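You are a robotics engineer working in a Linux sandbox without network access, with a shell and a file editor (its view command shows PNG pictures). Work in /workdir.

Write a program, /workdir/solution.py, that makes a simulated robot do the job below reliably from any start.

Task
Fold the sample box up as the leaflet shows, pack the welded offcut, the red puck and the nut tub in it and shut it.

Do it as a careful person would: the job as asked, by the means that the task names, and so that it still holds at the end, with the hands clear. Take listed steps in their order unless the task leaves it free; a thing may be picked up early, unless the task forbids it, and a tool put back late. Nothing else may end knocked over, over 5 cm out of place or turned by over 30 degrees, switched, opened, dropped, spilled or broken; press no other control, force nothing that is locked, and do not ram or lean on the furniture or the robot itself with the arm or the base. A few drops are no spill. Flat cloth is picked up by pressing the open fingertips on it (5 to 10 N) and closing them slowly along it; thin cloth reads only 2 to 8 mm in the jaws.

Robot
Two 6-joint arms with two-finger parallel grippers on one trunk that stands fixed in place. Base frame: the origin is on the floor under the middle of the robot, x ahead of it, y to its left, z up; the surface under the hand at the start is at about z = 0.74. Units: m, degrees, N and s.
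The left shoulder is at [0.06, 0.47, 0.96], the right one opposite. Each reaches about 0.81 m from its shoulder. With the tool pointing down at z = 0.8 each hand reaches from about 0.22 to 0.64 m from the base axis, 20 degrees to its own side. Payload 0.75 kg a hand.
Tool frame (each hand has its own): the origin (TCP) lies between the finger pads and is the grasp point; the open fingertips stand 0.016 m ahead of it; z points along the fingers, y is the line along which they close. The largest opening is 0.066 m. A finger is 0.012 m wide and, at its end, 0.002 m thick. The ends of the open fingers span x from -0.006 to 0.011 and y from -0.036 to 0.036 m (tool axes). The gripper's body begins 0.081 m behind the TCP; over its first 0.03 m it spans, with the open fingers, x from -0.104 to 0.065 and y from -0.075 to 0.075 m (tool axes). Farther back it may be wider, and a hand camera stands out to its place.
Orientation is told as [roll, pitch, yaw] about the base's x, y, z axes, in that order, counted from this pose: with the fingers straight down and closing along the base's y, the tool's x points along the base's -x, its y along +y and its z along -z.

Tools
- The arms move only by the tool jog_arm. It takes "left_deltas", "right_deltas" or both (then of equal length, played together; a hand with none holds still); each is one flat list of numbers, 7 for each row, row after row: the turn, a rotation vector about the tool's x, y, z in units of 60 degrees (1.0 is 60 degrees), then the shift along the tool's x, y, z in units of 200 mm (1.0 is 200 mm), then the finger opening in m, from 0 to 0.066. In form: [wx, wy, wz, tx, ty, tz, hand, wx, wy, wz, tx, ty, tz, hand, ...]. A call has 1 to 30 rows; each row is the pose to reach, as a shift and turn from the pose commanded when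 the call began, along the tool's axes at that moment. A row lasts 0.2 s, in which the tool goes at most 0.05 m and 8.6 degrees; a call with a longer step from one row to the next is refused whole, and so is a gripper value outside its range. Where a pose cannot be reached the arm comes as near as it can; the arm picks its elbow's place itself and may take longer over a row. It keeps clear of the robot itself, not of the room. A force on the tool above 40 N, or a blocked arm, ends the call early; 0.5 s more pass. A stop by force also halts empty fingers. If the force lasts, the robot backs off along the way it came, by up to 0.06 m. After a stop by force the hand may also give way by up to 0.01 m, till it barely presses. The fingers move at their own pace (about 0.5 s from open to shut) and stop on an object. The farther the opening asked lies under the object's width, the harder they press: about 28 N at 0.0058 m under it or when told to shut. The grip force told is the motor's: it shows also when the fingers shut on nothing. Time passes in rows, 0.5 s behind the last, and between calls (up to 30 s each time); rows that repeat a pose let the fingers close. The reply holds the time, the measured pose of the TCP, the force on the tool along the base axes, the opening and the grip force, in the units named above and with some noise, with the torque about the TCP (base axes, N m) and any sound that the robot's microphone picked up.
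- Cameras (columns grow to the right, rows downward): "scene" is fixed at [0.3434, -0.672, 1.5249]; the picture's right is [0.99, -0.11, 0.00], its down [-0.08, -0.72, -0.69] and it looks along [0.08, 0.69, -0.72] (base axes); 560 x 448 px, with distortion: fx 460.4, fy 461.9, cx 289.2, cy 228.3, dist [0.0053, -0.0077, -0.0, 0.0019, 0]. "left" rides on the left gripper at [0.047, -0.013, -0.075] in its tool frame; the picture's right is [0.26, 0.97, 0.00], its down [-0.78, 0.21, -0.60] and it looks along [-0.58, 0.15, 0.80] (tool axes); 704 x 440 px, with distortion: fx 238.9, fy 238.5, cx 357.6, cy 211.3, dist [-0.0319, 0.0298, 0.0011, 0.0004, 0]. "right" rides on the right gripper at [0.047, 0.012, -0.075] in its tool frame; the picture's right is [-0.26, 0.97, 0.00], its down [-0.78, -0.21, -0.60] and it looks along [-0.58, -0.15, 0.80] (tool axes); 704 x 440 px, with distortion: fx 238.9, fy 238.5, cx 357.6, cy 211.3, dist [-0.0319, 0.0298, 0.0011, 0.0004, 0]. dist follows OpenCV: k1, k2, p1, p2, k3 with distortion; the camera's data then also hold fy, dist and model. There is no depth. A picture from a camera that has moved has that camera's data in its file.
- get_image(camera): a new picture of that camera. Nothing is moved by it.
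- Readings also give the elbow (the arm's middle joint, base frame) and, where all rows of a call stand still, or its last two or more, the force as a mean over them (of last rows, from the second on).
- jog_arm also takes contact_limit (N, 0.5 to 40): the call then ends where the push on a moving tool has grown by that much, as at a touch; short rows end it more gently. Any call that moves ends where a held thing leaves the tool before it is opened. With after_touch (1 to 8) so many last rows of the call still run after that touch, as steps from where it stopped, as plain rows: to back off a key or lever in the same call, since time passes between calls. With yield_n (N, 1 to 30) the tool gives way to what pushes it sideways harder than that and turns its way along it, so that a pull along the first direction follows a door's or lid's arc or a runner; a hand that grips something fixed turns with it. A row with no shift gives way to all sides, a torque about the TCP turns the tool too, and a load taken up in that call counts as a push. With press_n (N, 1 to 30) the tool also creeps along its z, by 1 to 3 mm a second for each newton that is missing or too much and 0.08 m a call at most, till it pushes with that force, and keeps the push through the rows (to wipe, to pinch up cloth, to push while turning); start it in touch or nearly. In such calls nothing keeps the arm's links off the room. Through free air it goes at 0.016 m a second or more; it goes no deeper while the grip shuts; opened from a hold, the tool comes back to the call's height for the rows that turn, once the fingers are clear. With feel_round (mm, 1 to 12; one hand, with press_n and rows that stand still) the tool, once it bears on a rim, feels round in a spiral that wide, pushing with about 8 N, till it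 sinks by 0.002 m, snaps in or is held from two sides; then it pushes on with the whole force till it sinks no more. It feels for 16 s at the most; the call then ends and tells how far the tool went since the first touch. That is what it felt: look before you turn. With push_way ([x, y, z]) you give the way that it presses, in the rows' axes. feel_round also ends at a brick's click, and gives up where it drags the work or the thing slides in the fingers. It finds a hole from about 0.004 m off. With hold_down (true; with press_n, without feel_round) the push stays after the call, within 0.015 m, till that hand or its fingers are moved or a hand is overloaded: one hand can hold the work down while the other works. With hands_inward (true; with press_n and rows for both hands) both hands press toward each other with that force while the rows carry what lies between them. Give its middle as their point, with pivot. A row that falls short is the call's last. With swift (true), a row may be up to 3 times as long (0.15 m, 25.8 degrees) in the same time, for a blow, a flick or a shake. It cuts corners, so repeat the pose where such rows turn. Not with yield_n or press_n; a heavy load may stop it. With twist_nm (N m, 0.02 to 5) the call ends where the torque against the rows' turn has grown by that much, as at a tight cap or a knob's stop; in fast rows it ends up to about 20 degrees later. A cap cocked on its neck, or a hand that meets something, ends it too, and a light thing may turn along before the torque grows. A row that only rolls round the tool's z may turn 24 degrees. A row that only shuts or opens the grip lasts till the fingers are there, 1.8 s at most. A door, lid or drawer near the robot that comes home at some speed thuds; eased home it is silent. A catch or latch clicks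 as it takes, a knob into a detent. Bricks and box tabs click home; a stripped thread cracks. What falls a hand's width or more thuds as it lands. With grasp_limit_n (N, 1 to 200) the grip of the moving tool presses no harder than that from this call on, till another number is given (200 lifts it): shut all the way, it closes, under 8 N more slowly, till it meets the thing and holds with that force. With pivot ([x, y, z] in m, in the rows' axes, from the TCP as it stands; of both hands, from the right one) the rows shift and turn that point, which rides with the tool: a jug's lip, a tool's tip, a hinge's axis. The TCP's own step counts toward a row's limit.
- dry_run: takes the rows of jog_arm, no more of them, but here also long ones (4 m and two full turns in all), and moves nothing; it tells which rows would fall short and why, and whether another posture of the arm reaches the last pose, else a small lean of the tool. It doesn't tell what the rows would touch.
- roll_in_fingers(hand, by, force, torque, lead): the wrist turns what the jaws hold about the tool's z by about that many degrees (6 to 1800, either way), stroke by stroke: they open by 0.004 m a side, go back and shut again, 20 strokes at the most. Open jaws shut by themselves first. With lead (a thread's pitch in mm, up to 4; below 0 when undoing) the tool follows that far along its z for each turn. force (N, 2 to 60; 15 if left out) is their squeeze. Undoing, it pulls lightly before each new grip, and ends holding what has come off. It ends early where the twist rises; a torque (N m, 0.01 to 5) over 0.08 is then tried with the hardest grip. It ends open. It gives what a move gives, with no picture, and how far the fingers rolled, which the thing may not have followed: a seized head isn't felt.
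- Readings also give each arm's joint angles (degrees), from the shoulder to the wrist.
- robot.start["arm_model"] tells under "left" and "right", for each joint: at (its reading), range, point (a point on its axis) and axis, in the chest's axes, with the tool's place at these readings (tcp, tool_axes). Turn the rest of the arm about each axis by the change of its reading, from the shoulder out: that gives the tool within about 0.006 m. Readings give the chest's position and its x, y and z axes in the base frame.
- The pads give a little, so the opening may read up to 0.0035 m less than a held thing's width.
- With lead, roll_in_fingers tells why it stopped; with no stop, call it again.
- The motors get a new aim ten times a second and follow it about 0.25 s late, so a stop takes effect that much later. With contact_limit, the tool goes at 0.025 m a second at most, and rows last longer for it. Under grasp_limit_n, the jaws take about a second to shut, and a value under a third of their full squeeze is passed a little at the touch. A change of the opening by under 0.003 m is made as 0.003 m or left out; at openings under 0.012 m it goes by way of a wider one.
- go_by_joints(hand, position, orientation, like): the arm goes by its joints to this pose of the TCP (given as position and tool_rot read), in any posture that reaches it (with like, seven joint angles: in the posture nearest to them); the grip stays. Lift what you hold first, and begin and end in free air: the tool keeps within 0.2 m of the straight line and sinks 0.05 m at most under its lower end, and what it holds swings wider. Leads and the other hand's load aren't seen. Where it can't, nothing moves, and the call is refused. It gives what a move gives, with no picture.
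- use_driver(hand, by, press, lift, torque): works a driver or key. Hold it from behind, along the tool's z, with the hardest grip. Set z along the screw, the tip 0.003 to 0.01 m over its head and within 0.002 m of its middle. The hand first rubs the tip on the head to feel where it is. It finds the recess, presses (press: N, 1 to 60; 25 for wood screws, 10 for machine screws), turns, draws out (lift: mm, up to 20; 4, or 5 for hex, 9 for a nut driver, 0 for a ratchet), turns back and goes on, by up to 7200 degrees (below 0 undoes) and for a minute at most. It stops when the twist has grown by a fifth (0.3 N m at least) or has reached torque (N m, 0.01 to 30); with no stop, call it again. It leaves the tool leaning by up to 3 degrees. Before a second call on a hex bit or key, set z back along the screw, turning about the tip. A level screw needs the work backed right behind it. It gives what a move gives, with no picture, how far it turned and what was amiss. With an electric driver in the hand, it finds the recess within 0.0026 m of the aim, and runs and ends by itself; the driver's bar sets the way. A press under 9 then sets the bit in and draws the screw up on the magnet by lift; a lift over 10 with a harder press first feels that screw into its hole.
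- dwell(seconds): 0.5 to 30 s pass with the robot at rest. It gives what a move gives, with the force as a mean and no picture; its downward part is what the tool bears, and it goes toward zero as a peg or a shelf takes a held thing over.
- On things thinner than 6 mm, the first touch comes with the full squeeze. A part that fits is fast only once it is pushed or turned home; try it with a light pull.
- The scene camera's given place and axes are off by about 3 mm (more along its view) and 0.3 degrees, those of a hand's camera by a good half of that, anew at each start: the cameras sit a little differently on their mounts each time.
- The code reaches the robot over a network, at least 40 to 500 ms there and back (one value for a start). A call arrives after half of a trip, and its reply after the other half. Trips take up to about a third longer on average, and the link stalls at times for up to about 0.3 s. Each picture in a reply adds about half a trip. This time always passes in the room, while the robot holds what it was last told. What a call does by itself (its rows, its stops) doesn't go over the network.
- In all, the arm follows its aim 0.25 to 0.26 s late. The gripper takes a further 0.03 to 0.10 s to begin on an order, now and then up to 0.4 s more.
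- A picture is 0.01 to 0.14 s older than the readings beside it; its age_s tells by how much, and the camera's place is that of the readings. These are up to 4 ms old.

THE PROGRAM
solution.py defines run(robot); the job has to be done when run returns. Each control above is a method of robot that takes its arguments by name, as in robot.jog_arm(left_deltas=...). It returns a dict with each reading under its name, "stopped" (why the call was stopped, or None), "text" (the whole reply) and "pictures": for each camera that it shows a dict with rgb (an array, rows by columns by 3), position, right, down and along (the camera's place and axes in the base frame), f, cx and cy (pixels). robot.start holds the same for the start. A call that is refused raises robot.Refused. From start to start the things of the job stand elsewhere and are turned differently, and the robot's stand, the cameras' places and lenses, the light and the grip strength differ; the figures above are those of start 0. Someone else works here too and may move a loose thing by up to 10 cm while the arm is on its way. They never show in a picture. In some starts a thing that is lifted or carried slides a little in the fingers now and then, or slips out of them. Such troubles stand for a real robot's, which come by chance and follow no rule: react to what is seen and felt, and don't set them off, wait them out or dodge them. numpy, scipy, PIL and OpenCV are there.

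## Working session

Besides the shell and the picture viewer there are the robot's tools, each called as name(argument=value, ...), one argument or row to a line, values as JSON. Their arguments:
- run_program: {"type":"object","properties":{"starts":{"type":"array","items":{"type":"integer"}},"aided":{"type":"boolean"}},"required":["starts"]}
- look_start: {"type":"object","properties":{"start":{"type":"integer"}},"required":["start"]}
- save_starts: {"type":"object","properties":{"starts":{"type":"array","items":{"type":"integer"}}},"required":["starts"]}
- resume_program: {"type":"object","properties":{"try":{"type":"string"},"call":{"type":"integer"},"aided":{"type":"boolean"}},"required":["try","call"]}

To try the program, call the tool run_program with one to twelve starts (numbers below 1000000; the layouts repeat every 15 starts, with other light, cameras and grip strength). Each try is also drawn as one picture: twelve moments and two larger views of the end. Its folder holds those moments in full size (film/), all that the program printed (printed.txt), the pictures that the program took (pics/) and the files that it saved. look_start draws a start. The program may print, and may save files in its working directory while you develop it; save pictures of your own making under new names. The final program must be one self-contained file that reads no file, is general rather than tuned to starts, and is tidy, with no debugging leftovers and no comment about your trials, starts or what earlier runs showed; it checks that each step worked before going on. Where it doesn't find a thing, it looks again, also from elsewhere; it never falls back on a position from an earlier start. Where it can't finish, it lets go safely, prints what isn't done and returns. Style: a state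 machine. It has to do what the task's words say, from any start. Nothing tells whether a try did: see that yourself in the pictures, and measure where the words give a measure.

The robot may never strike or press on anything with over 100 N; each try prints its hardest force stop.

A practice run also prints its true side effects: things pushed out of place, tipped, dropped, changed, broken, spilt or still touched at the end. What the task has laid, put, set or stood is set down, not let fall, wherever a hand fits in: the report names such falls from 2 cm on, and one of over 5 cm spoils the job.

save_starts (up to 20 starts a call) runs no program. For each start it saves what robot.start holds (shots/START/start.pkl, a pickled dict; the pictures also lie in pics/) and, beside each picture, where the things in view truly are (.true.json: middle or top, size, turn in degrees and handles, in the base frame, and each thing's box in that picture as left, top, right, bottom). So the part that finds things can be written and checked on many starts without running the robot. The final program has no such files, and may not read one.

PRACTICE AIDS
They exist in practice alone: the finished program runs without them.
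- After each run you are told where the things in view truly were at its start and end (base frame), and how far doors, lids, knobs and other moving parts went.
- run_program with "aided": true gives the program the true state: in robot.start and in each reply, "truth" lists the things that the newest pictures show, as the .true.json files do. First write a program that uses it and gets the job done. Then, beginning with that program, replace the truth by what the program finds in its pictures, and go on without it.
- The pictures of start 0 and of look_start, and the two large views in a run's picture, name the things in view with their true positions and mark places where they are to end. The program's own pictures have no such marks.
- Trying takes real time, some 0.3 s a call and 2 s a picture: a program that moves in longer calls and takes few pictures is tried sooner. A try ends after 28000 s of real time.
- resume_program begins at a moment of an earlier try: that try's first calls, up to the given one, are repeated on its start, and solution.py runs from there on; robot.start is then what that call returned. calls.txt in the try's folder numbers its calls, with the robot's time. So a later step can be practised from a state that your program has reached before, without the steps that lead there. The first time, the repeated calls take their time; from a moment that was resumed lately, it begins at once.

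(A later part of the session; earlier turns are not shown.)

```bash
cd /workdir
cd dev; sed -n 1,470p core.py
```

```text
import contextlib
import itertools
import re

import cv2
import numpy as np
from scipy.ndimage import map_coordinates
from scipy.optimize import least_squares
from scipy.spatial.distance import cdist
from scipy.spatial.transform import Rotation

# Lengths are in millimetres, angles in degrees and forces in newtons throughout.

HANDS = ('left', 'right')
X, Y, Z = np.eye(3)
TABLE = 740.0


def other(hand):
    return 'left' if hand == 'right' else 'right'


def vec(*v):
    return np.array(v, float)


def unit(v):
    return np.asarray(v, float) / np.linalg.norm(v)


def rot(v):
    """Rotation matrix of a rotation vector."""
    return cv2.Rodrigues(np.radians(np.asarray(v, float)))[0]


def rotvec(R):
    return Rotation.from_matrix(R).as_rotvec(degrees=True)


def sin(a):
    return np.sin(np.radians(a))


def cos(a):
    return np.cos(np.radians(a))


def atan2(y, x):
    return np.degrees(np.arctan2(y, x))


def acos(c):
    return np.degrees(np.arccos(np.clip(c, -1, 1)))


def wrap(a):
    return (a + 180) % 360 - 180


def orthonormal(M):
    u, _, vt = np.linalg.svd(np.asarray(M, float))
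    return u @ vt


def frame(z, y):
    """Tool axes with the fingers along z, closing as nearly along y as can be."""
    z = unit(z)
    y = unit(y - z * (z @ y))
    return np.c_[np.cross(y, z), y, z]


# ---------------------------------------------------------------- arm kinematics

SHOULDER = {'left': vec(60, 470, 960), 'right': vec(60, -470, 960)}
JOINT_SIGN = {'left': -1.0, 'right': 1.0}
UPPER_ARM, ELBOW_BEND, FOREARM, WRIST_TO_TCP = np.hypot(300, 60), atan2(60, 300), 300.0, 199.7
FLANGE = np.array([[0, 0, 1.0], [0, 1, 0], [-1, 0, 0]])
FINGERS_DOWN = np.diag([-1.0, 1.0, -1.0])
JOINT_RANGE = np.array([[-175, 175], [-104, 70], [2, 178], [-175, 175], [-105, 126], [-175, 175]])
EASY_RANGE = np.array([[-160, 160], [-96, 66], [6, 170], [-145, 145], [8, 118], [-162, 162]])
DEGREE_WORTH = vec(2, 1.5, 1.5, 2, 2, 2)                             # what a degree to a joint's limit counts in mm of room
JOINT_STIFFNESS = 1000 * np.radians(vec(48, 280, 280, 78, 40, 10))   # N mm a degree


def forward(hand, q):
    """TCP, tool axes, and the Jacobian (shift and turn of the TCP for a degree of each joint)."""
    s = JOINT_SIGN[hand]
    waist = rot(Z * s * q[0])
    elbow = SHOULDER[hand] + waist @ rot(Y * (q[1] + ELBOW_BEND)) @ Z * UPPER_ARM
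    forearm = waist @ rot(Y * (q[1] + q[2] - 90))
    wrist = elbow + forearm @ X * FOREARM
    rolled = forearm @ rot(X * s * q[3])
    R = rolled @ rot(Y * q[4]) @ rot(X * s * q[5]) @ FLANGE
    p = wrist + WRIST_TO_TCP * R[:, 2]
    axes = np.array([s * Z, waist @ Y, waist @ Y, s * forearm @ X, rolled @ Y, s * R[:, 2]])
    arms = p - np.array([SHOULDER[hand], SHOULDER[hand], elbow, wrist, wrist, wrist])
    return p, R, np.r_[np.radians(np.cross(axes, arms)).T, axes.T]


def inverse(hand, p, R, near=None):
    s = JOINT_SIGN[hand]
    w = p - WRIST_TO_TCP * R[:, 2] - SHOULDER[hand]
    d = np.linalg.norm(w)
    waist = atan2(w[1], w[0])
    shoulder = atan2(np.hypot(w[0], w[1]), w[2]) - ELBOW_BEND \
        - acos((UPPER_ARM ** 2 + d * d - FOREARM ** 2) / (2 * UPPER_ARM * d))
    elbow = acos((d * d - UPPER_ARM ** 2 - FOREARM ** 2) / (2 * UPPER_ARM * FOREARM)) + ELBOW_BEND
    M = (rot(Z * waist) @ rot(Y * (shoulder + elbow - 90))).T @ R @ FLANGE.T
    q = vec(s * waist, shoulder, elbow, s * atan2(M[1, 0], -M[2, 0]), acos(M[0, 0]), s * atan2(M[0, 1], M[0, 2]))
    flipped = np.r_[q[:3], wrap(q[3] + 180), -q[4], wrap(q[5] + 180)]
    return flipped if near is not None and abs(flipped - near).sum() < abs(q - near).sum() else q


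def stretch(hand, p, R):
    """Distance from the shoulder to the wrist."""
    return np.linalg.norm(p - WRIST_TO_TCP * R[:, 2] - SHOULDER[hand])


def servo_lag(q):
    """How far each joint rests from its command: a sag, and half the width of its friction band."""
    reach = UPPER_ARM * sin(q[1] + ELBOW_BEND) + FOREARM * sin(q[1] + q[2])
    lowering, raising = 0.22, 1.65 + (reach - 380) * 0.005
    return vec(0, (raising + lowering) / 2, 0.42, 0, 0.1, 0), vec(0.08, (raising - lowering) / 2, 0.55, 0.2, 0.25, 0.15)


# ---------------------------------------------------------------- the box

CARD = 3.0


class Panel:
    """A piece of the blank. Box axes: from the middle of the base, y toward the lid, z up from the table."""

    def __init__(self, parent, pivot, axis, outline):
        self.parent, self.axis = parent, np.asarray(axis, float)
        self.pivot = vec(*pivot, CARD / 2)
        self.outline = np.array(outline, float)


def whole(half):
    return half + [(-x, y) for x, y in half[::-1]]


def lay_out_blank():
    panels = {
        'base': Panel(None, (0, 0), Z, whole([(84, -59.2), (84, 59)])),
        'front': Panel('base', (0, -59.2), -X, whole([(84, -59.2), (85.5, -64), (85.5, -96.4)])),
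        'top': Panel('front', (0, -96.4), -X, whole([(81.2, -96.4), (81.2, -103.1)])),
        'inner': Panel('top', (0, -103.1), -X, whole([(81.2, -103.1), (78.4, -138), (63, -138), (61.6, -141),
                                                      (30, -141), (28.6, -138)])),
        'back': Panel('base', (0, 59), X, whole([(84, 59), (84, 96)])),
        'lid': Panel('back', (0, 96), X, whole([(79.7, 96), (79.7, 204)])),
        'flap': Panel('lid', (0, 204), X, whole([(74.5, 204), (63.3, 232.7)])),
    }
    for s in (1, -1):
        def mirrored(points):
            return [(s * x, y) for x, y in points]
        panels['side', s] = Panel('base', (84 * s, 0), -s * Y, mirrored([(84, -56.2), (120.9, -56.2), (120.9, 56.2), (84, 56.2)]))
        panels['front ear', s] = Panel(('side', s), (0, -55.7), -X, mirrored([(87, -56.2), (87, -103), (109, -103), (119, -83), (119, -56.2)]))
        panels['back ear', s] = Panel(('side', s), (0, 55.7), X, mirrored([(87, 56.2), (87, 100.1), (109, 100.1), (119, 80.2), (119, 56.2)]))
        panels['wing', s] = Panel('lid', (79.5 * s, 0), -s * Y, mirrored([(79.7, 197.5), (108.4, 186.5), (108.4, 134.6), (102.8, 122.9), (96.9, 113.7),
                                                                          (91.2, 107.7), (85.2, 103.8), (79.7, 102.7)]))
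    return panels


PANELS = lay_out_blank()
NAMES = list(PANELS)
HINGES = NAMES[1:]


def chain(name):
    return [] if name == 'base' else chain(PANELS[name].parent) + [name]


MOVED_BY = {name: [number for number, panel in enumerate(NAMES) if name in chain(panel)] for name in HINGES}


def place_panels(angles, origin=np.zeros(3), axes=np.eye(3)):
    """Rotation and shift that take each panel from the flat blank to its place."""
    placed = {'base': (axes, origin)}
    for name in HINGES:
        panel = PANELS[name]
        R, t = placed[panel.parent]
        turn = rot(panel.axis * angles.get(name, 0.0))
        placed[name] = (R @ turn, t + R @ (panel.pivot - turn @ panel.pivot))
    return placed


def inside(outline, points):
    a, b = outline, np.roll(outline, -1, 0)
    x, y = points[:, :1], points[:, 1:2]
    crossing = a[:, 0] + (y - a[:, 1]) * (b[:, 0] - a[:, 0]) / (b[:, 1] - a[:, 1] + 1e-12)
    return (((a[:, 1] > y) != (b[:, 1] > y)) & (x < crossing)).sum(1) % 2 == 1


def sample_edges(step=4.0):
    """Points along the panels' edges: panel number, place on the blank, and outward normal."""
    rows = []
    for number, panel in enumerate(PANELS.values()):
        for a, b in zip(panel.outline, np.roll(panel.outline, -1, 0)):
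            length = np.linalg.norm(b - a)
            if length < 8:
                continue
            normal = vec(b[1] - a[1], a[0] - b[0]) / length
            if inside(panel.outline, ((a + b) / 2 + normal)[None])[0]:
                normal = -normal
            for share in np.linspace(2.5 / length, 1 - 2.5 / length, max(2, int(length / step))):
                rows.append((number, *(a + (b - a) * share), CARD / 2, *normal, 0))
    rows = np.array(rows)
    return rows[:, 0].astype(int), rows[:, 1:4], rows[:, 4:7]


EDGE_PANEL, EDGE_POINT, EDGE_NORMAL = sample_edges()


def cast(placed, eye, targets):
    """For each ray from the eye to a target and each panel: at what share of the way the ray meets it (inf if never)."""
    hits = np.full((len(targets), len(NAMES)), np.inf)
    for number, name in enumerate(NAMES):
        R, t = placed[name]
        start = (eye - t) @ R
        ways = (targets - eye) @ R
        for level in (CARD, 0.0) if start[2] < CARD / 2 else (0.0, CARD):
            share = (level - start[2]) / (ways[:, 2] + 1e-12)
            met = (share > 0) & inside(PANELS[name].outline, start[:2] + share[:, None] * ways[:, :2])
            hits[met, number] = share[met]
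    return hits


# ---------------------------------------------------------------- cameras

MOUNT = {
    'left': (vec(47, -12.5, -75), orthonormal([[0.2574, -0.7752, -0.5769], [0.9663, 0.2064, 0.1537], [0, -0.597, 0.8022]])),
    'right': (vec(47, 12.5, -75), orthonormal([[-0.2554, -0.7753, -0.5777], [0.9668, -0.2052, -0.152], [0, -0.5973, 0.802]])),
}
TIP = vec(3.5, 0, 16.4)   # middle of the closed fingertips, in tool axes


class View:
    """A picture, with the lens and the place of its camera; for a hand's camera, also the hand and its joints' readings."""

    def __init__(self, picture, gain=1, hand=None, q=None):
        self.rgb, self.hand, self.q = np.float32(gain) * picture['rgb'], hand, q
        self.eye = 1000 * np.array(picture['position'], float)
        self.axes = orthonormal(np.array([picture['right'], picture['down'], picture['along']]).T)
        self.told = self.eye, self.axes
        self.K = np.array([[picture['f'], 0, picture['cx']], [0, picture.get('fy', picture['f']), picture['cy']], [0, 0, 1.0]])
        self.dist = np.array(picture.get('dist', np.zeros(5)), float)

    def project(self, points):
        c = (points - self.eye) @ self.axes
        depth = np.maximum(c[..., 2], 0.1)
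        x, y = c[..., 0] / depth, c[..., 1] / depth
        k1, k2, p1, p2, k3 = self.dist
        r2 = np.minimum(x * x + y * y, 6)
        gain = 1 + r2 * (k1 + r2 * (k2 + r2 * k3))
        u = x * gain + 2 * p1 * x * y + p2 * (r2 + 2 * x * x)
        v = y * gain + p1 * (r2 + 2 * y * y) + 2 * p2 * x * y
        return np.stack([self.K[0, 0] * u + self.K[0, 2], self.K[1, 1] * v + self.K[1, 2]], -1)

    def rays(self, pixels):
        flat = cv2.undistortPointsIter(np.asarray(pixels, float).reshape(-1, 1, 2), self.K, self.dist, None, None, (3, 30, 1e-9))
        return np.c_[flat.reshape(-1, 2), np.ones(len(flat))] @ self.axes.T

    def on_level(self, pixels, z):
        rays = self.rays(pixels)
        return self.eye + rays * ((z - self.eye[2]) / rays[:, 2])[:, None]

    def colours(self, pixels):
        at = [pixels[..., 1], pixels[..., 0]]
        return np.stack([map_coordinates(self.rgb[..., k], at, order=1) for k in range(3)], -1)

    def normals(self, points, along, outward):
        """Pixels of points on edges, and the edges' outward normals in the picture."""
        pixels = self.project(points)
        tangent = self.project(points + 0.1 * along) - pixels
        normal = np.c_[tangent[:, 1], -tangent[:, 0]] / (np.linalg.norm(tangent, axis=1)[:, None] + 1e-9)
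        return pixels, normal * np.sign(((self.project(points + 0.1 * outward) - pixels) * normal).sum(1))[:, None]

    def find_steps(self, pixels, normals, reach, accept):
        """How far along each normal the nearest strong step in colour lies that `accept` allows (nan if none)."""
        half = 5
        offsets = np.arange(-np.ceil(reach.max()) - half / 2, np.ceil(reach.max()) + half / 2 + 0.1, 0.5)
        across = np.c_[normals[:, 1], -normals[:, 0]][:, None]
        line = pixels[:, None] + offsets[None, :, None] * normals[:, None]
        colour = sum(self.colours(line + k * across) for k in (-1, 0, 1)) / 3
        within, beyond = colour[:, :-2 * half], colour[:, 2 * half:]
        middle = offsets[half:-half]
        strength = np.linalg.norm(colour[:, half + 2:2 - half] - colour[:, half - 2:-half - 2], axis=-1)
        peak = np.zeros(strength.shape, bool)
        peak[:, 1:-1] = (strength[:, 1:-1] >= strength[:, :-2]) & (strength[:, 1:-1] >= strength[:, 2:])
        allowed = peak & accept(within, beyond) & (abs(middle) <= reach[:, None]) & (strength > 7)
        score = np.where(allowed, np.minimum(strength, 40) * (1.3 - abs(middle) / reach[:, None]), 0)
        best, rows = np.clip(score.argmax(1), 1, len(middle) - 2), np.arange(len(pixels))
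        a, b, c = (strength[rows, best + k] for k in (-1, 0, 1))
        found = middle[best] + 0.25 * (a - c) / np.minimum(a - 2 * b + c, -1e-6)
        return np.where(score.max(1) > 0, found, np.nan)


def is_dark(c):
    return c.max(-1) < 62


def is_card(c):
    r, g, b = np.moveaxis(c, -1, 0)
    return (r > 1.05 * g) & (r < 1.5 * g) & (b < 0.9 * g) & (b > 0.45 * g) & (r > 55)


def is_green(c):
    r, g, b = np.moveaxis(c, -1, 0)
    return (g > 1.17 * r) & (g > b) & (g > 30)


def is_red(c):
    r, g, b = np.moveaxis(c, -1, 0)
    return (r > 1.3 * b) & (r + 1.2 * b > 2.5 * g) & (r > 55)


def is_yellow(c):
    r, g, b = np.moveaxis(c, -1, 0)
    return (b < 0.53 * g) & (r > 0.9 * g) & (r < 1.7 * g - 0.9 * b) & (g > 70)


def is_colourless(c):
    return ~(is_green(c) | is_card(c) | is_red(c) | is_yellow(c))


def is_gripper(c):
    return is_dark(c) & is_colourless(c)


def white_balance(picture):
    """The gains for red, green and blue that give the table its usual colour in a camera's pictures."""
    c = cv2.blur(np.asarray(picture['rgb'], np.float32), (5, 5))
    table = c[(c[..., 1] > 1.08 * c[..., 0]) & (c[..., 1] > c[..., 2]) & (c[..., 1] > 40)]
    return np.clip(vec(87.5, 125, 99.5) / np.median(table, 0), 0.7, 1.5) if len(table) > 10000 else np.ones(3)


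def finger_lines(opening):
    """Points, directions and outward sides of the edges that the hand's camera sees of its fingers."""
    rows = []
    for s in (1, -1):
        gap = opening / 2
        rows += [(x, s * gap, 16.5, *X, *Z) for x in np.linspace(0, 7, 8)]
        rows += [(-1.35 - 0.359 * d, s * (gap + 0.098 * d), 16.56 - d, 0.359, -0.098 * s, 1, *-X) for d in np.linspace(3, 42, 14)]
        rows += [(8.23 + 0.213 * d, s * (gap + 2.76 + 0.395 * d), 16.56 - d, 0.213, 0.395 * s, -1, *X) for d in np.linspace(3, 25, 12)]
    rows = np.array(rows)
    return rows[:, :3], rows[:, 3:6], rows[:, 6:]


def calibrate_mount(hand, picture, opening):
    """Where the camera sits on the hand, told by the outline of the open fingers."""
    view = View(picture, white_balance(picture))
    points, along, outward = finger_lines(opening)

    def seat(x):
        view.eye, view.axes = MOUNT[hand][0] + x[:3], rot(x[3:]) @ MOUNT[hand][1]

    x = np.zeros(6)
    for reach, scale in ((11, 3), (4, 1), (2, 0.3)):
        seat(x)
        pixels, normals = view.normals(points, along, outward)
        steps = view.find_steps(pixels, normals, np.full(len(points), reach),
                                lambda a, b: (a.max(-1) < 80) & (b.max(-1) > a.max(-1) + 25))
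        seen = np.isfinite(steps)

        def misfit(x):
            seat(x)
            return np.r_[(((view.project(points) - pixels) * normals).sum(1) - steps)[seen], 0.2 * x[:3], 3 * x[3:]]
        x = least_squares(misfit, x, loss='soft_l1', f_scale=scale).x
    seat(x)
    return view.eye, view.axes


# ---------------------------------------------------------------- what is known of the box and the arms

POSE, PLACE, ANGLES = slice(0, 6), [0, 1, 5], slice(6, 6 + len(HINGES))
ARM = {'left': slice(21, 30), 'right': slice(30, 39)}
SCENE, JITTER, STATE_SIZE = slice(39, 45), slice(45, 51), 51
SLOT = {name: ANGLES.start + k for k, name in enumerate(HINGES)}


class Belief:
    """Gaussian estimate of the box's pose, its hinge angles, the arms' joint offsets and the scene camera's seat."""
    locked = ()  # dev

    def __init__(self):
        self.x = np.zeros(STATE_SIZE)
        self.x[2] = TABLE
        spread = np.full(STATE_SIZE, 0.02)
        spread[SCENE] = [4, 4, 4, 0.35, 0.35, 0.35]
        for hand in HANDS:
            spread[ARM[hand]] = [0.8, 0.8, 0.8, 2, 1.5, 2.5, 3, 3, 3]
        self.cov = np.diag(spread ** 2)
        self.mount = dict(MOUNT)
        self.locked = ()   # the creases that cannot move any more

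    def copy(self):
        twin = Belief()
        twin.adopt(self)
        return twin

    def adopt(self, source):
        self.x, self.cov, self.mount, self.locked = source.x.copy(), source.cov.copy(), source.mount, source.locked

    def at(self, place):
        """A copy with the box lying at a place (x, y, heading)."""
        twin = self.copy()
        twin.x[PLACE] = place
        return twin

    def reset(self, index, value, spread):
        index = np.arange(STATE_SIZE)[index]
        self.x[index], self.cov[index], self.cov[:, index] = value, 0, 0
        self.cov[index, index] = np.square(spread)

    def loosen(self, shift, turn):
        """Allow for the box having slid on the table."""
        self.cov[PLACE, PLACE] += vec(shift, shift, turn) ** 2

    def doubt(self, spread, names=HINGES):
        """Allow for creases having given way."""
        slots = [SLOT[name] for name in names if name not in self.locked]
        self.cov[slots, slots] += spread ** 2

    def expect(self, name, angle, spread):
        if name not in self.locked:
            self.reset(SLOT[name], angle, spread)

    def angle(self, name):
        return self.x[SLOT[name]]

    def way_to(self, place):
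        return vec(*(place[:2] - self.x[:2]), wrap(place[2] - self.x[5]))

    @property
    def angles(self):
        return dict(zip(HINGES, self.x[ANGLES]))

    @property
    def origin(self):
        return self.x[:3].copy()

    @property
    def axes(self):
        return rot(vec(self.x[3], self.x[4], 0)) @ rot(Z * self.x[5])

    def to_world(self, point):
        return self.origin + np.asarray(point, float) @ self.axes.T

    def to_box(self, point):
        return (point - self.origin) @ self.axes

    def placed(self):
        return place_panels(self.angles, self.origin, self.axes)

    def tool(self, hand, q):
        offsets = self.x[ARM[hand]]
        p, R, jacobian = forward(hand, q + offsets[:6])
        return p + offsets[6:], R, jacobian

    def joints(self, hand, p, R, near=None):
        offsets = self.x[ARM[hand]]
        return inverse(hand, p - offsets[6:], R, near) - offsets[:6]

    def seat(self, view):
        """Put the view's camera where the estimate has it. Returns how it shifts and turns with the state."""
        change = np.zeros((6, STATE_SIZE))
        if not view.hand:
            view.eye, view.axes = view.told[0] + self.x[SCENE][:3], rot(self.x[SCENE][3:]) @ view.told[1]
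```

```bash
cd /workdir/dev; sed -n 470,866p core.py
```

```text
            view.eye, view.axes = view.told[0] + self.x[SCENE][:3], rot(self.x[SCENE][3:]) @ view.told[1]
            change[:, SCENE] = np.eye(6)
            return change
        p, R, jacobian = self.tool(view.hand, view.q)
        arm = R @ self.mount[view.hand][0]
        view.eye, view.axes = p + arm + self.x[JITTER][:3], rot(self.x[JITTER][3:]) @ R @ self.mount[view.hand][1]
        jacobian[:3] += np.radians(np.cross(jacobian[3:].T, arm)).T
        change[:, ARM[view.hand]] = np.c_[jacobian, np.eye(6)[:, :3]]
        change[:, JITTER] = np.eye(6)
        return change

    def edges(self, view, camera_change):
        """The box's edges that the view should show: pixels, normals, their change with the state, and whether card lies behind."""
        placed = self.placed()
        R = np.array([placed[name][0] for name in NAMES])[EDGE_PANEL]
        t = np.array([placed[name][1] for name in NAMES])[EDGE_PANEL]
        points = np.einsum('nij,nj->ni', R, EDGE_POINT) + t
        outward, up = np.einsum('nij,nj->ni', R, EDGE_NORMAL), R[:, :, 2]
        along = np.cross(up, outward)
        _, normals = view.normals(points, along, outward)
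        lean = ((view.project(points + up) - view.project(points)) * normals).sum(1)
        points = points + up * np.sign(lean)[:, None] * CARD / 2
        pixels = view.project(points)
        gradient = np.stack([((view.project(points + 0.05 * e) - pixels) * normals).sum(1) / 0.05 for e in np.eye(3)], 1)
        scale = np.linalg.norm(gradient, axis=1) + 1e-9
        height, width = view.rgb.shape[:2]
        shown = (pixels.min(1) > 5) & (pixels[:, 0] < width - 6) & (pixels[:, 1] < height - 6) \
            & ((points - view.eye) @ view.axes[:, 2] > 25)
        sideways = gradient / scale[:, None] ** 2
        distance = np.linalg.norm(points - view.eye, axis=1)
        shown &= (1 - cast(placed, view.eye, points + 0.5 * sideways).min(1)) * distance < 2.5
        behind = np.minimum(cast(placed, view.eye, points + 1.5 * sideways).min(1), cast(placed, view.eye, points + 4 * sideways).min(1))
        on_card = np.isfinite(behind)
        shown &= ~on_card | ((behind - 1) * distance > 5)

        def turning(pivot):
            return np.radians(np.cross(points - pivot, gradient))
        change = -np.c_[gradient, turning(view.eye)] @ camera_change
        change[:, POSE] += np.c_[gradient, turning(self.origin)]
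        for name in HINGES:
            R, t = placed[name]
            change[:, SLOT[name]] = np.isin(EDGE_PANEL, MOVED_BY[name]) * (turning(R @ PANELS[name].pivot + t) @ (R @ PANELS[name].axis))
        return np.nonzero(shown)[0], pixels[shown], normals[shown], change[shown], on_card[shown]

    def absorb(self, view):
        """Fit the estimate to the edges in a view. Returns the panel numbers of the edge points that fit,
        and of those that were looked for where nothing hides them."""
        self.reset(JITTER, 0, [0.4, 0.4, 0.4, 0.06, 0.06, 0.06])
        prior, information = self.x.copy(), np.linalg.inv(self.cov)
        for limit, tolerance in ((30, 6), (18, 3), (10, 1.5), (5, 0.8), (3, 0.5), (2, 0.4)):
            index, pixels, normals, change, on_card = self.edges(view, self.seat(view))
            if len(index) < 8:
                self.x = prior
                return np.zeros(0, int), np.zeros(0, int)
            reach = np.clip(3 * np.sqrt(((change @ self.cov) * change).sum(1)), 2, limit)
            steps = view.find_steps(pixels, normals, reach, lambda a, b: is_card(a) & np.where(
                on_card[:, None], is_card(b), ~is_card(b) & (is_green(b) | ~is_dark(b))))
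            seen = np.isfinite(steps)
            H, steps, noise = change[seen], steps[seen], np.where(on_card[seen], 2.5, 1.0) * (0.6 + tolerance)
            update = np.zeros(STATE_SIZE)
            for easing in (3, 1.5, 1, 1):
                weight = 1 / (1 + ((steps - H @ update) / (tolerance * easing)) ** 2) / noise ** 2
                total = information + H.T @ (weight[:, None] * H)
                update = np.linalg.solve(total, H.T @ (weight * steps) + information @ (prior - self.x))
            self.x += update
        self.cov = np.linalg.inv(total)
        self.seat(view)
        seen[seen] = abs(steps - H @ update) < 1
        within = view.colours(pixels - 3 * normals)
        hidden = is_colourless(within) | (within.max(-1) < 45) | is_gripper(view.colours(pixels + 2.5 * normals))
        return EDGE_PANEL[index[seen]], EDGE_PANEL[index[seen | ~(hidden | on_card)]]

    def try_angles(self, views, angles, panels):
        """Fit a copy to some views, starting from some creases' angles. Returns how many
        edge points of some panels fit, how many were looked for, and the copy."""
        trial = self.copy()
        for name, angle in angles.items():
            trial.expect(name, angle, 7)
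        counts = [[np.isin(found, panels).sum() for found in trial.absorb(view)] for view in views]
        return *np.sum(counts, 0), trial

    def guess(self, views, name, angles):
        """Expect a crease near the one of some angles that the views bear out best."""
        def support(angle):
            fitting, sought, _ = self.try_angles(views, {name: angle}, MOVED_BY[name])
            return fitting / (sought + 8)
        self.expect(name, max(angles, key=support), 7)


# ---------------------------------------------------------------- moving the arms

OPEN = 66.0
MOST_LEAD = vec(3, 0.7, 0.7, 1.5, 1.5, 1)


class Trouble(Exception):
    """A move or a step did not go as planned."""


class Aim:
    """What a hand is to do: its TCP, tool axes, finger opening, and the force that it puts on something with a finger."""

    def __init__(self, p, R, opening, push=(0, 0, 0), finger=0):
        self.p, self.R, self.opening, self.push, self.finger = np.asarray(p, float), R, opening, np.asarray(push, float), finger

    @staticmethod
    def tip(point, R, opening, finger=0, push=(0, 0, 0)):
        """With the end of one finger (+1 or -1), or the middle between both (0), at a point."""
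        return Aim(point - R @ (TIP + Y * finger * opening / 2), R, opening, push, finger)

    def fingertip(self, finger=0):
        return self.p + self.R @ (TIP + Y * finger * self.opening / 2)

    def but(self, shift=(0, 0, 0), opening=None, push=None):
        return Aim(self.p + shift, self.R, self.opening if opening is None else opening, self.push if push is None else push, self.finger)

    def lowest_tip(self):
        slope = self.R[2, 1] * self.opening
        return self.fingertip(-np.sign(slope) * (abs(slope) > 0.5))

    def toward(self, goal, share):
        def mix(a, b):
            return a + (b - a) * share
        return Aim(mix(self.p, goal.p), self.R @ rot(share * rotvec(self.R.T @ goal.R)),
                   mix(self.opening, goal.opening), mix(self.push, goal.push), goal.finger)


class Arm:
    def __init__(self, hand, reply):
        self.hand = hand
        self.read(reply)
        self.wanted = self.q.copy()                    # joint readings aimed at
        self.sent = self.q - servo_lag(self.q)[0]      # joint angles of the last command
        self.way = np.zeros(6)                         # which way each joint last went
        self.aimed_opening, self.push = min(self.opening, OPEN), np.zeros(3)
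        self.resting = self.q.copy()                   # `wanted`, without the part that makes the push
        self.lead = np.zeros(6)                        # added to the command to overcome a load

    def read(self, reply):
        hand = self.hand
        R = Rotation.from_euler('xyz', reply[hand + '_tool_rot'], degrees=True).as_matrix() @ FINGERS_DOWN
        self.q = inverse(hand, 1000 * np.array(reply[hand + '_position']), R, np.delete(reply[hand + '_joint angles'], 2))
        self.opening, self.grip = 1000 * reply[hand + '_opening'], reply[hand + '_grasp_force']
        self.force = np.array(reply[hand + '_force'])

    def command(self, belief, aim):
        """The joint angles and the opening to command for an aim, led so as to make up for the joints' sag and friction."""
        self.resting = q = belief.joints(self.hand, aim.p, aim.R, self.resting)
        load = np.r_[aim.push / np.radians(1), np.cross(aim.fingertip(aim.finger) - aim.p, aim.push)]
        q = q + forward(self.hand, q)[2].T @ load / JOINT_STIFFNESS
        self.way = np.clip(self.way + (q - self.wanted) / 0.15, -1, 1)
        sag, band = servo_lag(q)
        self.wanted, self.sent = q, q + self.lead - sag + band * self.way * max(0, 1 - np.linalg.norm(aim.push) / 14)
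        self.aimed_opening, self.push = aim.opening, aim.push
        return np.r_[self.sent, aim.opening]

    def settle(self):
        """In free air the readings tell where the command really lies."""
        sag, band = servo_lag(self.q)
        middle = self.q - sag
        self.sent = np.where(abs(self.way) > 0.99, middle + band * self.way,
                             np.clip(self.sent, middle - 1.3 * band, middle + 1.3 * band))
        self.wanted = self.q.copy()

    def lean_in(self, gain=0.9):
        """Lead the command by what a load has held the joints back."""
        self.lead = np.clip(self.lead + gain * (self.resting - self.q), -MOST_LEAD, MOST_LEAD)

    def halt(self, overloaded):
        self.sent, self.wanted, self.resting = self.q.copy(), self.q.copy(), self.q.copy()
        self.way, self.push, self.lead = np.zeros(6), np.zeros(3), self.lead * (not overloaded)


def way_between(hand, a, b, step, turn):
    """How many rows a hand needs from one aim to another, and its aim at each share of the way.
    Where the forearm has to roll far, the tool turns as the joints take it."""
    first, last = inverse(hand, a.p, a.R), inverse(hand, b.p, b.R)
    angle = np.linalg.norm(rotvec(a.R.T @ b.R))

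    def aim_at(share):
        aim = a.toward(b, share)
        if max(abs(last - first)[[3, 5]]) > 40:
            aim.R = forward(hand, first + (last - first) * share)[1] if share < 1 else b.R
        return aim if share == 1 else within_reach(hand, aim)
    return max(np.linalg.norm(b.p - a.p) / step, angle / turn, abs(last - first).max() / 12, np.linalg.norm(b.push - a.push) / 4), aim_at


def rows_needed(hand, a, b):
    """How many rows jog_arm needs from one command to another."""
    (p, R, _), (next_p, next_R, _) = forward(hand, a[:6]), forward(hand, b[:6])
    return max(np.linalg.norm(next_p - p) / 44, np.linalg.norm(rotvec(R.T @ next_R)) / 7.8, abs(b - a)[:6].max() / 16)


def jog_rows(hand, commands):
    """The rows that take a hand from the first of some commands through the others."""
    start, axes, _ = forward(hand, commands[0][:6])
    rows = []
    for command in commands[1:]:
        p, R, _ = forward(hand, command[:6])
        rows += [*rotvec(axes.T @ R) / 60, *(p - start) @ axes / 200, np.clip(command[6], 0, OPEN) / 1000]
    return [float(value) for value in rows]


def shares(count):
    count = max(1, int(np.ceil(count - 1e-6)))
    return np.arange(1, count + 1) / count


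class Body:
    """The robot: moves its hands to aims given in true places, and keeps the belief up to date with its pictures."""

    def __init__(self, robot):
        self.robot = robot
        self.arms = {hand: Arm(hand, robot.start) for hand in HANDS}
        self.gains = {camera: white_balance(picture) for camera, picture in robot.start['pictures'].items()}
        self.belief = Belief()
        self.clicks = 0

    def call(self, control, **arguments):
        reply = getattr(self.robot, control)(**arguments)
        self.clicks += str(reply.get('heard')).count('click')
        if 'left_position' in reply:
            for arm in self.arms.values():
                arm.read(reply)
        return reply

    def aim(self, hand):
        arm = self.arms[hand]
        return Aim(*self.belief.tool(hand, arm.resting)[:2], arm.aimed_opening, arm.push)

    def actual(self, hand):
        arm = self.arms[hand]
        return Aim(*self.belief.tool(hand, arm.q)[:2], arm.opening)

    def move(self, paths, step=25.0, turn=6.0, stay=0, free=False, **options):
        """Take each hand through its list of aims (of equal length), at most `step` mm and `turn` degrees a row.
        Work on the card is taken up again after a stop; a stop in free air is trouble."""
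        present = {hand: self.aim(hand) for hand in HANDS}
        at_work = 'contact_limit' not in options and (not free or any(present[hand].push.any() for hand in paths))
        rows = self.rows_through([dict(zip(paths, aims)) for aims in zip(*paths.values())], step, turn)
        self.vet(rows)
        for hand in paths:
            self.arms[hand].lead *= not free
        for chances in (2, 1, 0):
            done, stop = self.play(rows + rows[-1:] * stay, options)
            if not stop:
                break
            if not (chances and at_work):
                raise Trouble(stop)
            rows = self.rows_through([{**present, **row} for row in rows[done:] or rows[-1:]], step, turn)
        for hand in paths if free else ():
            self.arms[hand].settle()

    def rows_through(self, stations, step, turn):
        stations, rows = [{hand: self.aim(hand) for hand in stations[0]}, *stations], []
        for before, after in zip(stations, stations[1:]):
            counts, ways = zip(*(way_between(hand, before[hand], after[hand], step, turn) for hand in after))
            rows += [{hand: way(share) for hand, way in zip(after, ways)} for share in shares(max(counts))]
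        return rows

    def vet(self, rows):
        """Make sure that the hands can reach some rows of aims, and that the arms do not run into each other."""
        present = {hand: self.aim(hand) for hand in HANDS}
        least = min(gap_between_arms(present), 0) - 4
        for row in rows:
            for hand, aim in row.items():
                if not reachable(hand, aim):
                    raise Trouble(f'the {hand} hand cannot reach {aim.p.round()}')
            if gap_between_arms({**present, **row}) < least:
                raise Trouble('the arms would meet')

    def play(self, rows, options):
        """Send rows of aims to the robot. Returns how many of them were done, and why it stopped, if it did."""
        hands = list(rows[0])
        commands, numbers = [np.array([np.r_[self.arms[hand].sent, self.arms[hand].aimed_opening] for hand in hands])], [0]
        for number, row in enumerate(rows):
            last, new = commands[-1], np.array([self.arms[hand].command(self.belief, row[hand]) for hand in hands])
            for share in shares(max(map(rows_needed, hands, last, new))):
                commands.append(last + (new - last) * share)
                numbers.append(number)
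        for first in range(0, len(commands) - 1, 30):
            batch = np.array(commands[first:first + 31])
            stop = self.jog({hand: jog_rows(hand, batch[:, k]) for k, hand in enumerate(hands)}, options)
            if stop:
                told = re.search(r'in row (\d+)', stop)
                return numbers[first + min(int(told[1]) if told else 1, len(batch) - 1)], stop
        return len(rows), None

    def jog(self, rows, options):
        """Returns why the robot stopped the move, if it did; both arms then rest where they are."""
        try:
            reply = self.call('jog_arm', **{hand + '_deltas': deltas for hand, deltas in rows.items()}, **options)
            fault = 'an arm fell short' if not reply['stopped'] and any('out of reach' in key for key in reply) else None
        except self.robot.Refused as refusal:
            fault = str(refusal)
        for hand in rows if fault else HANDS if reply['stopped'] else ():
            self.arms[hand].halt(bool(fault) or 'force' in reply['stopped'])
        if fault:
            raise Trouble(fault)
        return reply['stopped']

    def miss(self, hand):
        return np.linalg.norm(self.actual(hand).p - self.aim(hand).p)

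    def reach(self, goals, within=1.5, **options):
        """Move through free air, and correct until the hands are there."""
        for _ in range(3):
            self.move({hand: [goal] for hand, goal in goals.items()}, free=True, **options)
            goals = {hand: goal for hand, goal in goals.items() if self.miss(hand) > within}
            if not goals:
                break

    def shove(self, paths, **options):
        """Move against a light load, and make up for how far the hands were held back."""
        self.move(paths, **options)
        for hand in paths:
            self.arms[hand].lean_in()

    def view(self, camera):
        picture = self.call('get_image', camera=camera)['pictures'][camera]
        view = View(picture, self.gains[camera], *((camera, self.arms[camera].q) if camera in HANDS else ()))
        self.belief.seat(view)
        return view


def within_reach(hand, aim):
    """The aim, drawn toward the shoulder if it lies too far from it."""
    excess = stretch(hand, aim.p, aim.R) - 594
    return aim.but(unit(SHOULDER[hand] - (aim.p - WRIST_TO_TCP * aim.R[:, 2])) * excess) if excess > 0 else aim


def reachable(hand, aim, margin=0.0):
    q = inverse(hand, aim.p, aim.R)
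    return stretch(hand, aim.p, aim.R) < 600 - margin \
        and bool(((q > JOINT_RANGE[:, 0] + 2 + margin / 2) & (q < JOINT_RANGE[:, 1] - 2 - margin / 2)).all())


# ---------------------------------------------------------------- room for the hands

FINGER_SPHERES = np.array([(x, s * y, z, r) for x, y, z, r in (
    (-1.5, 4.3, 4, 4), (6.5, 4.3, 4, 4), (-4.5, 7.7, -10, 6), (7.5, 7.7, -10, 6), (-8, 13, -30, 9.5), (8, 13, -30, 9.5), (0, 21, -57, 19))
    for s in (1, -1)])
BODY_SPHERES = np.array([(0, y, -97, 22) for y in (-55, -28, 0, 28, 55)]
                        + [(-84, 0, -104, 29), (-48, 0, -115, 24), (48, 0, -86, 24), (0, 0, -135, 36), (0, 0, -170, 36), (0, 0, -200, 40)], float)
HAND_SPHERES = np.r_[FINGER_SPHERES, BODY_SPHERES]
JAW_SIDE = np.r_[np.sign(FINGER_SPHERES[:, 1]), np.zeros(len(BODY_SPHERES))]
FOREARM_SHARES = np.linspace(0.16, 1, 6)
RADII = np.r_[HAND_SPHERES[:, 3], np.full(len(FOREARM_SHARES), 40)]
GAP_WORTH = np.where(RADII < 10, 4, 2)   # the fingers are placed more surely than the wrist


def arm_spheres(hand, aim):
    """The gripper without the last of its fingertips, the wrist and the forearm, as rows of centre and radius."""
    centres = aim.p + (HAND_SPHERES[:, :3] + np.outer(JAW_SIDE, Y) * aim.opening / 2) @ aim.R.T
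    wrist = aim.p - WRIST_TO_TCP * aim.R[:, 2]
    span, way = np.linalg.norm(wrist - SHOULDER[hand]), unit(wrist - SHOULDER[hand])
    bend = acos((UPPER_ARM ** 2 + span ** 2 - FOREARM ** 2) / (2 * UPPER_ARM * span))
    elbow = SHOULDER[hand] + UPPER_ARM * (way * cos(bend) + unit(Z - way * way[2]) * sin(bend))
    return np.c_[np.r_[centres, wrist + np.outer(FOREARM_SHARES, elbow - wrist)], RADII]


def gap_between_arms(aims):
    return gap_between(*(arm_spheres(hand, aims[hand]) for hand in HANDS))


def gaps(spheres, others):
    return (cdist(spheres[:, :3], others[:, :3]) - others[:, 3]).min(1, initial=np.inf) - spheres[:, 3]


def gap_between(spheres, others):
    return gaps(spheres, others).min()


def freedom(hand, aim, obstacles):
    """The least of the margins, in mm, that an aim leaves to the arm's limits, the table, the robot's plate and obstacles."""
    margin = 590 - stretch(hand, aim.p, aim.R)
    if margin <= 0:
        return margin
    q = inverse(hand, aim.p, aim.R)
    spheres = arm_spheres(hand, aim)
    centres, radii = spheres[:, :3], spheres[:, 3]
    to_plate = np.hypot(np.maximum(centres[:, 0] - 177, 0), np.maximum(centres[:, 2] - 830, 0)) - radii
    return min(margin, (DEGREE_WORTH * np.minimum(q - EASY_RANGE[:, 0], EASY_RANGE[:, 1] - q)).min(), to_plate.min() - 18,
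               3 * ((centres[:, 2] - radii)[12:].min() - TABLE - 6), (GAP_WORTH * gaps(spheres, obstacles)).min())


def tool_axes(across, lean=0.0, roll=0.0, flip=1):
    """Fingers that close along the level direction `across`, with the wrist first leaned along
    Z x across by `lean` and then rolled toward `across` by `roll`. Finger `flip` is on the side of `across`."""
    along = np.cross(Z, across)
    return rot(along * roll) @ frame(-Z * cos(lean) - along * sin(lean), flip * across)


def touch(point, R, opening, finger=0, push=(0, 0, 0), normal=Z):
    """The aim that brings the foremost corner of a fingertip to a point of a surface with that normal."""
    corners = np.array([(x, y * s, 0) for x in (-4.8, 4.8) for y in (0, 2.6) for s in ([finger] if finger else [1, -1])]) @ R.T
    return Aim.tip(point - normal * (corners @ normal).min(), R, opening, finger, push)
```

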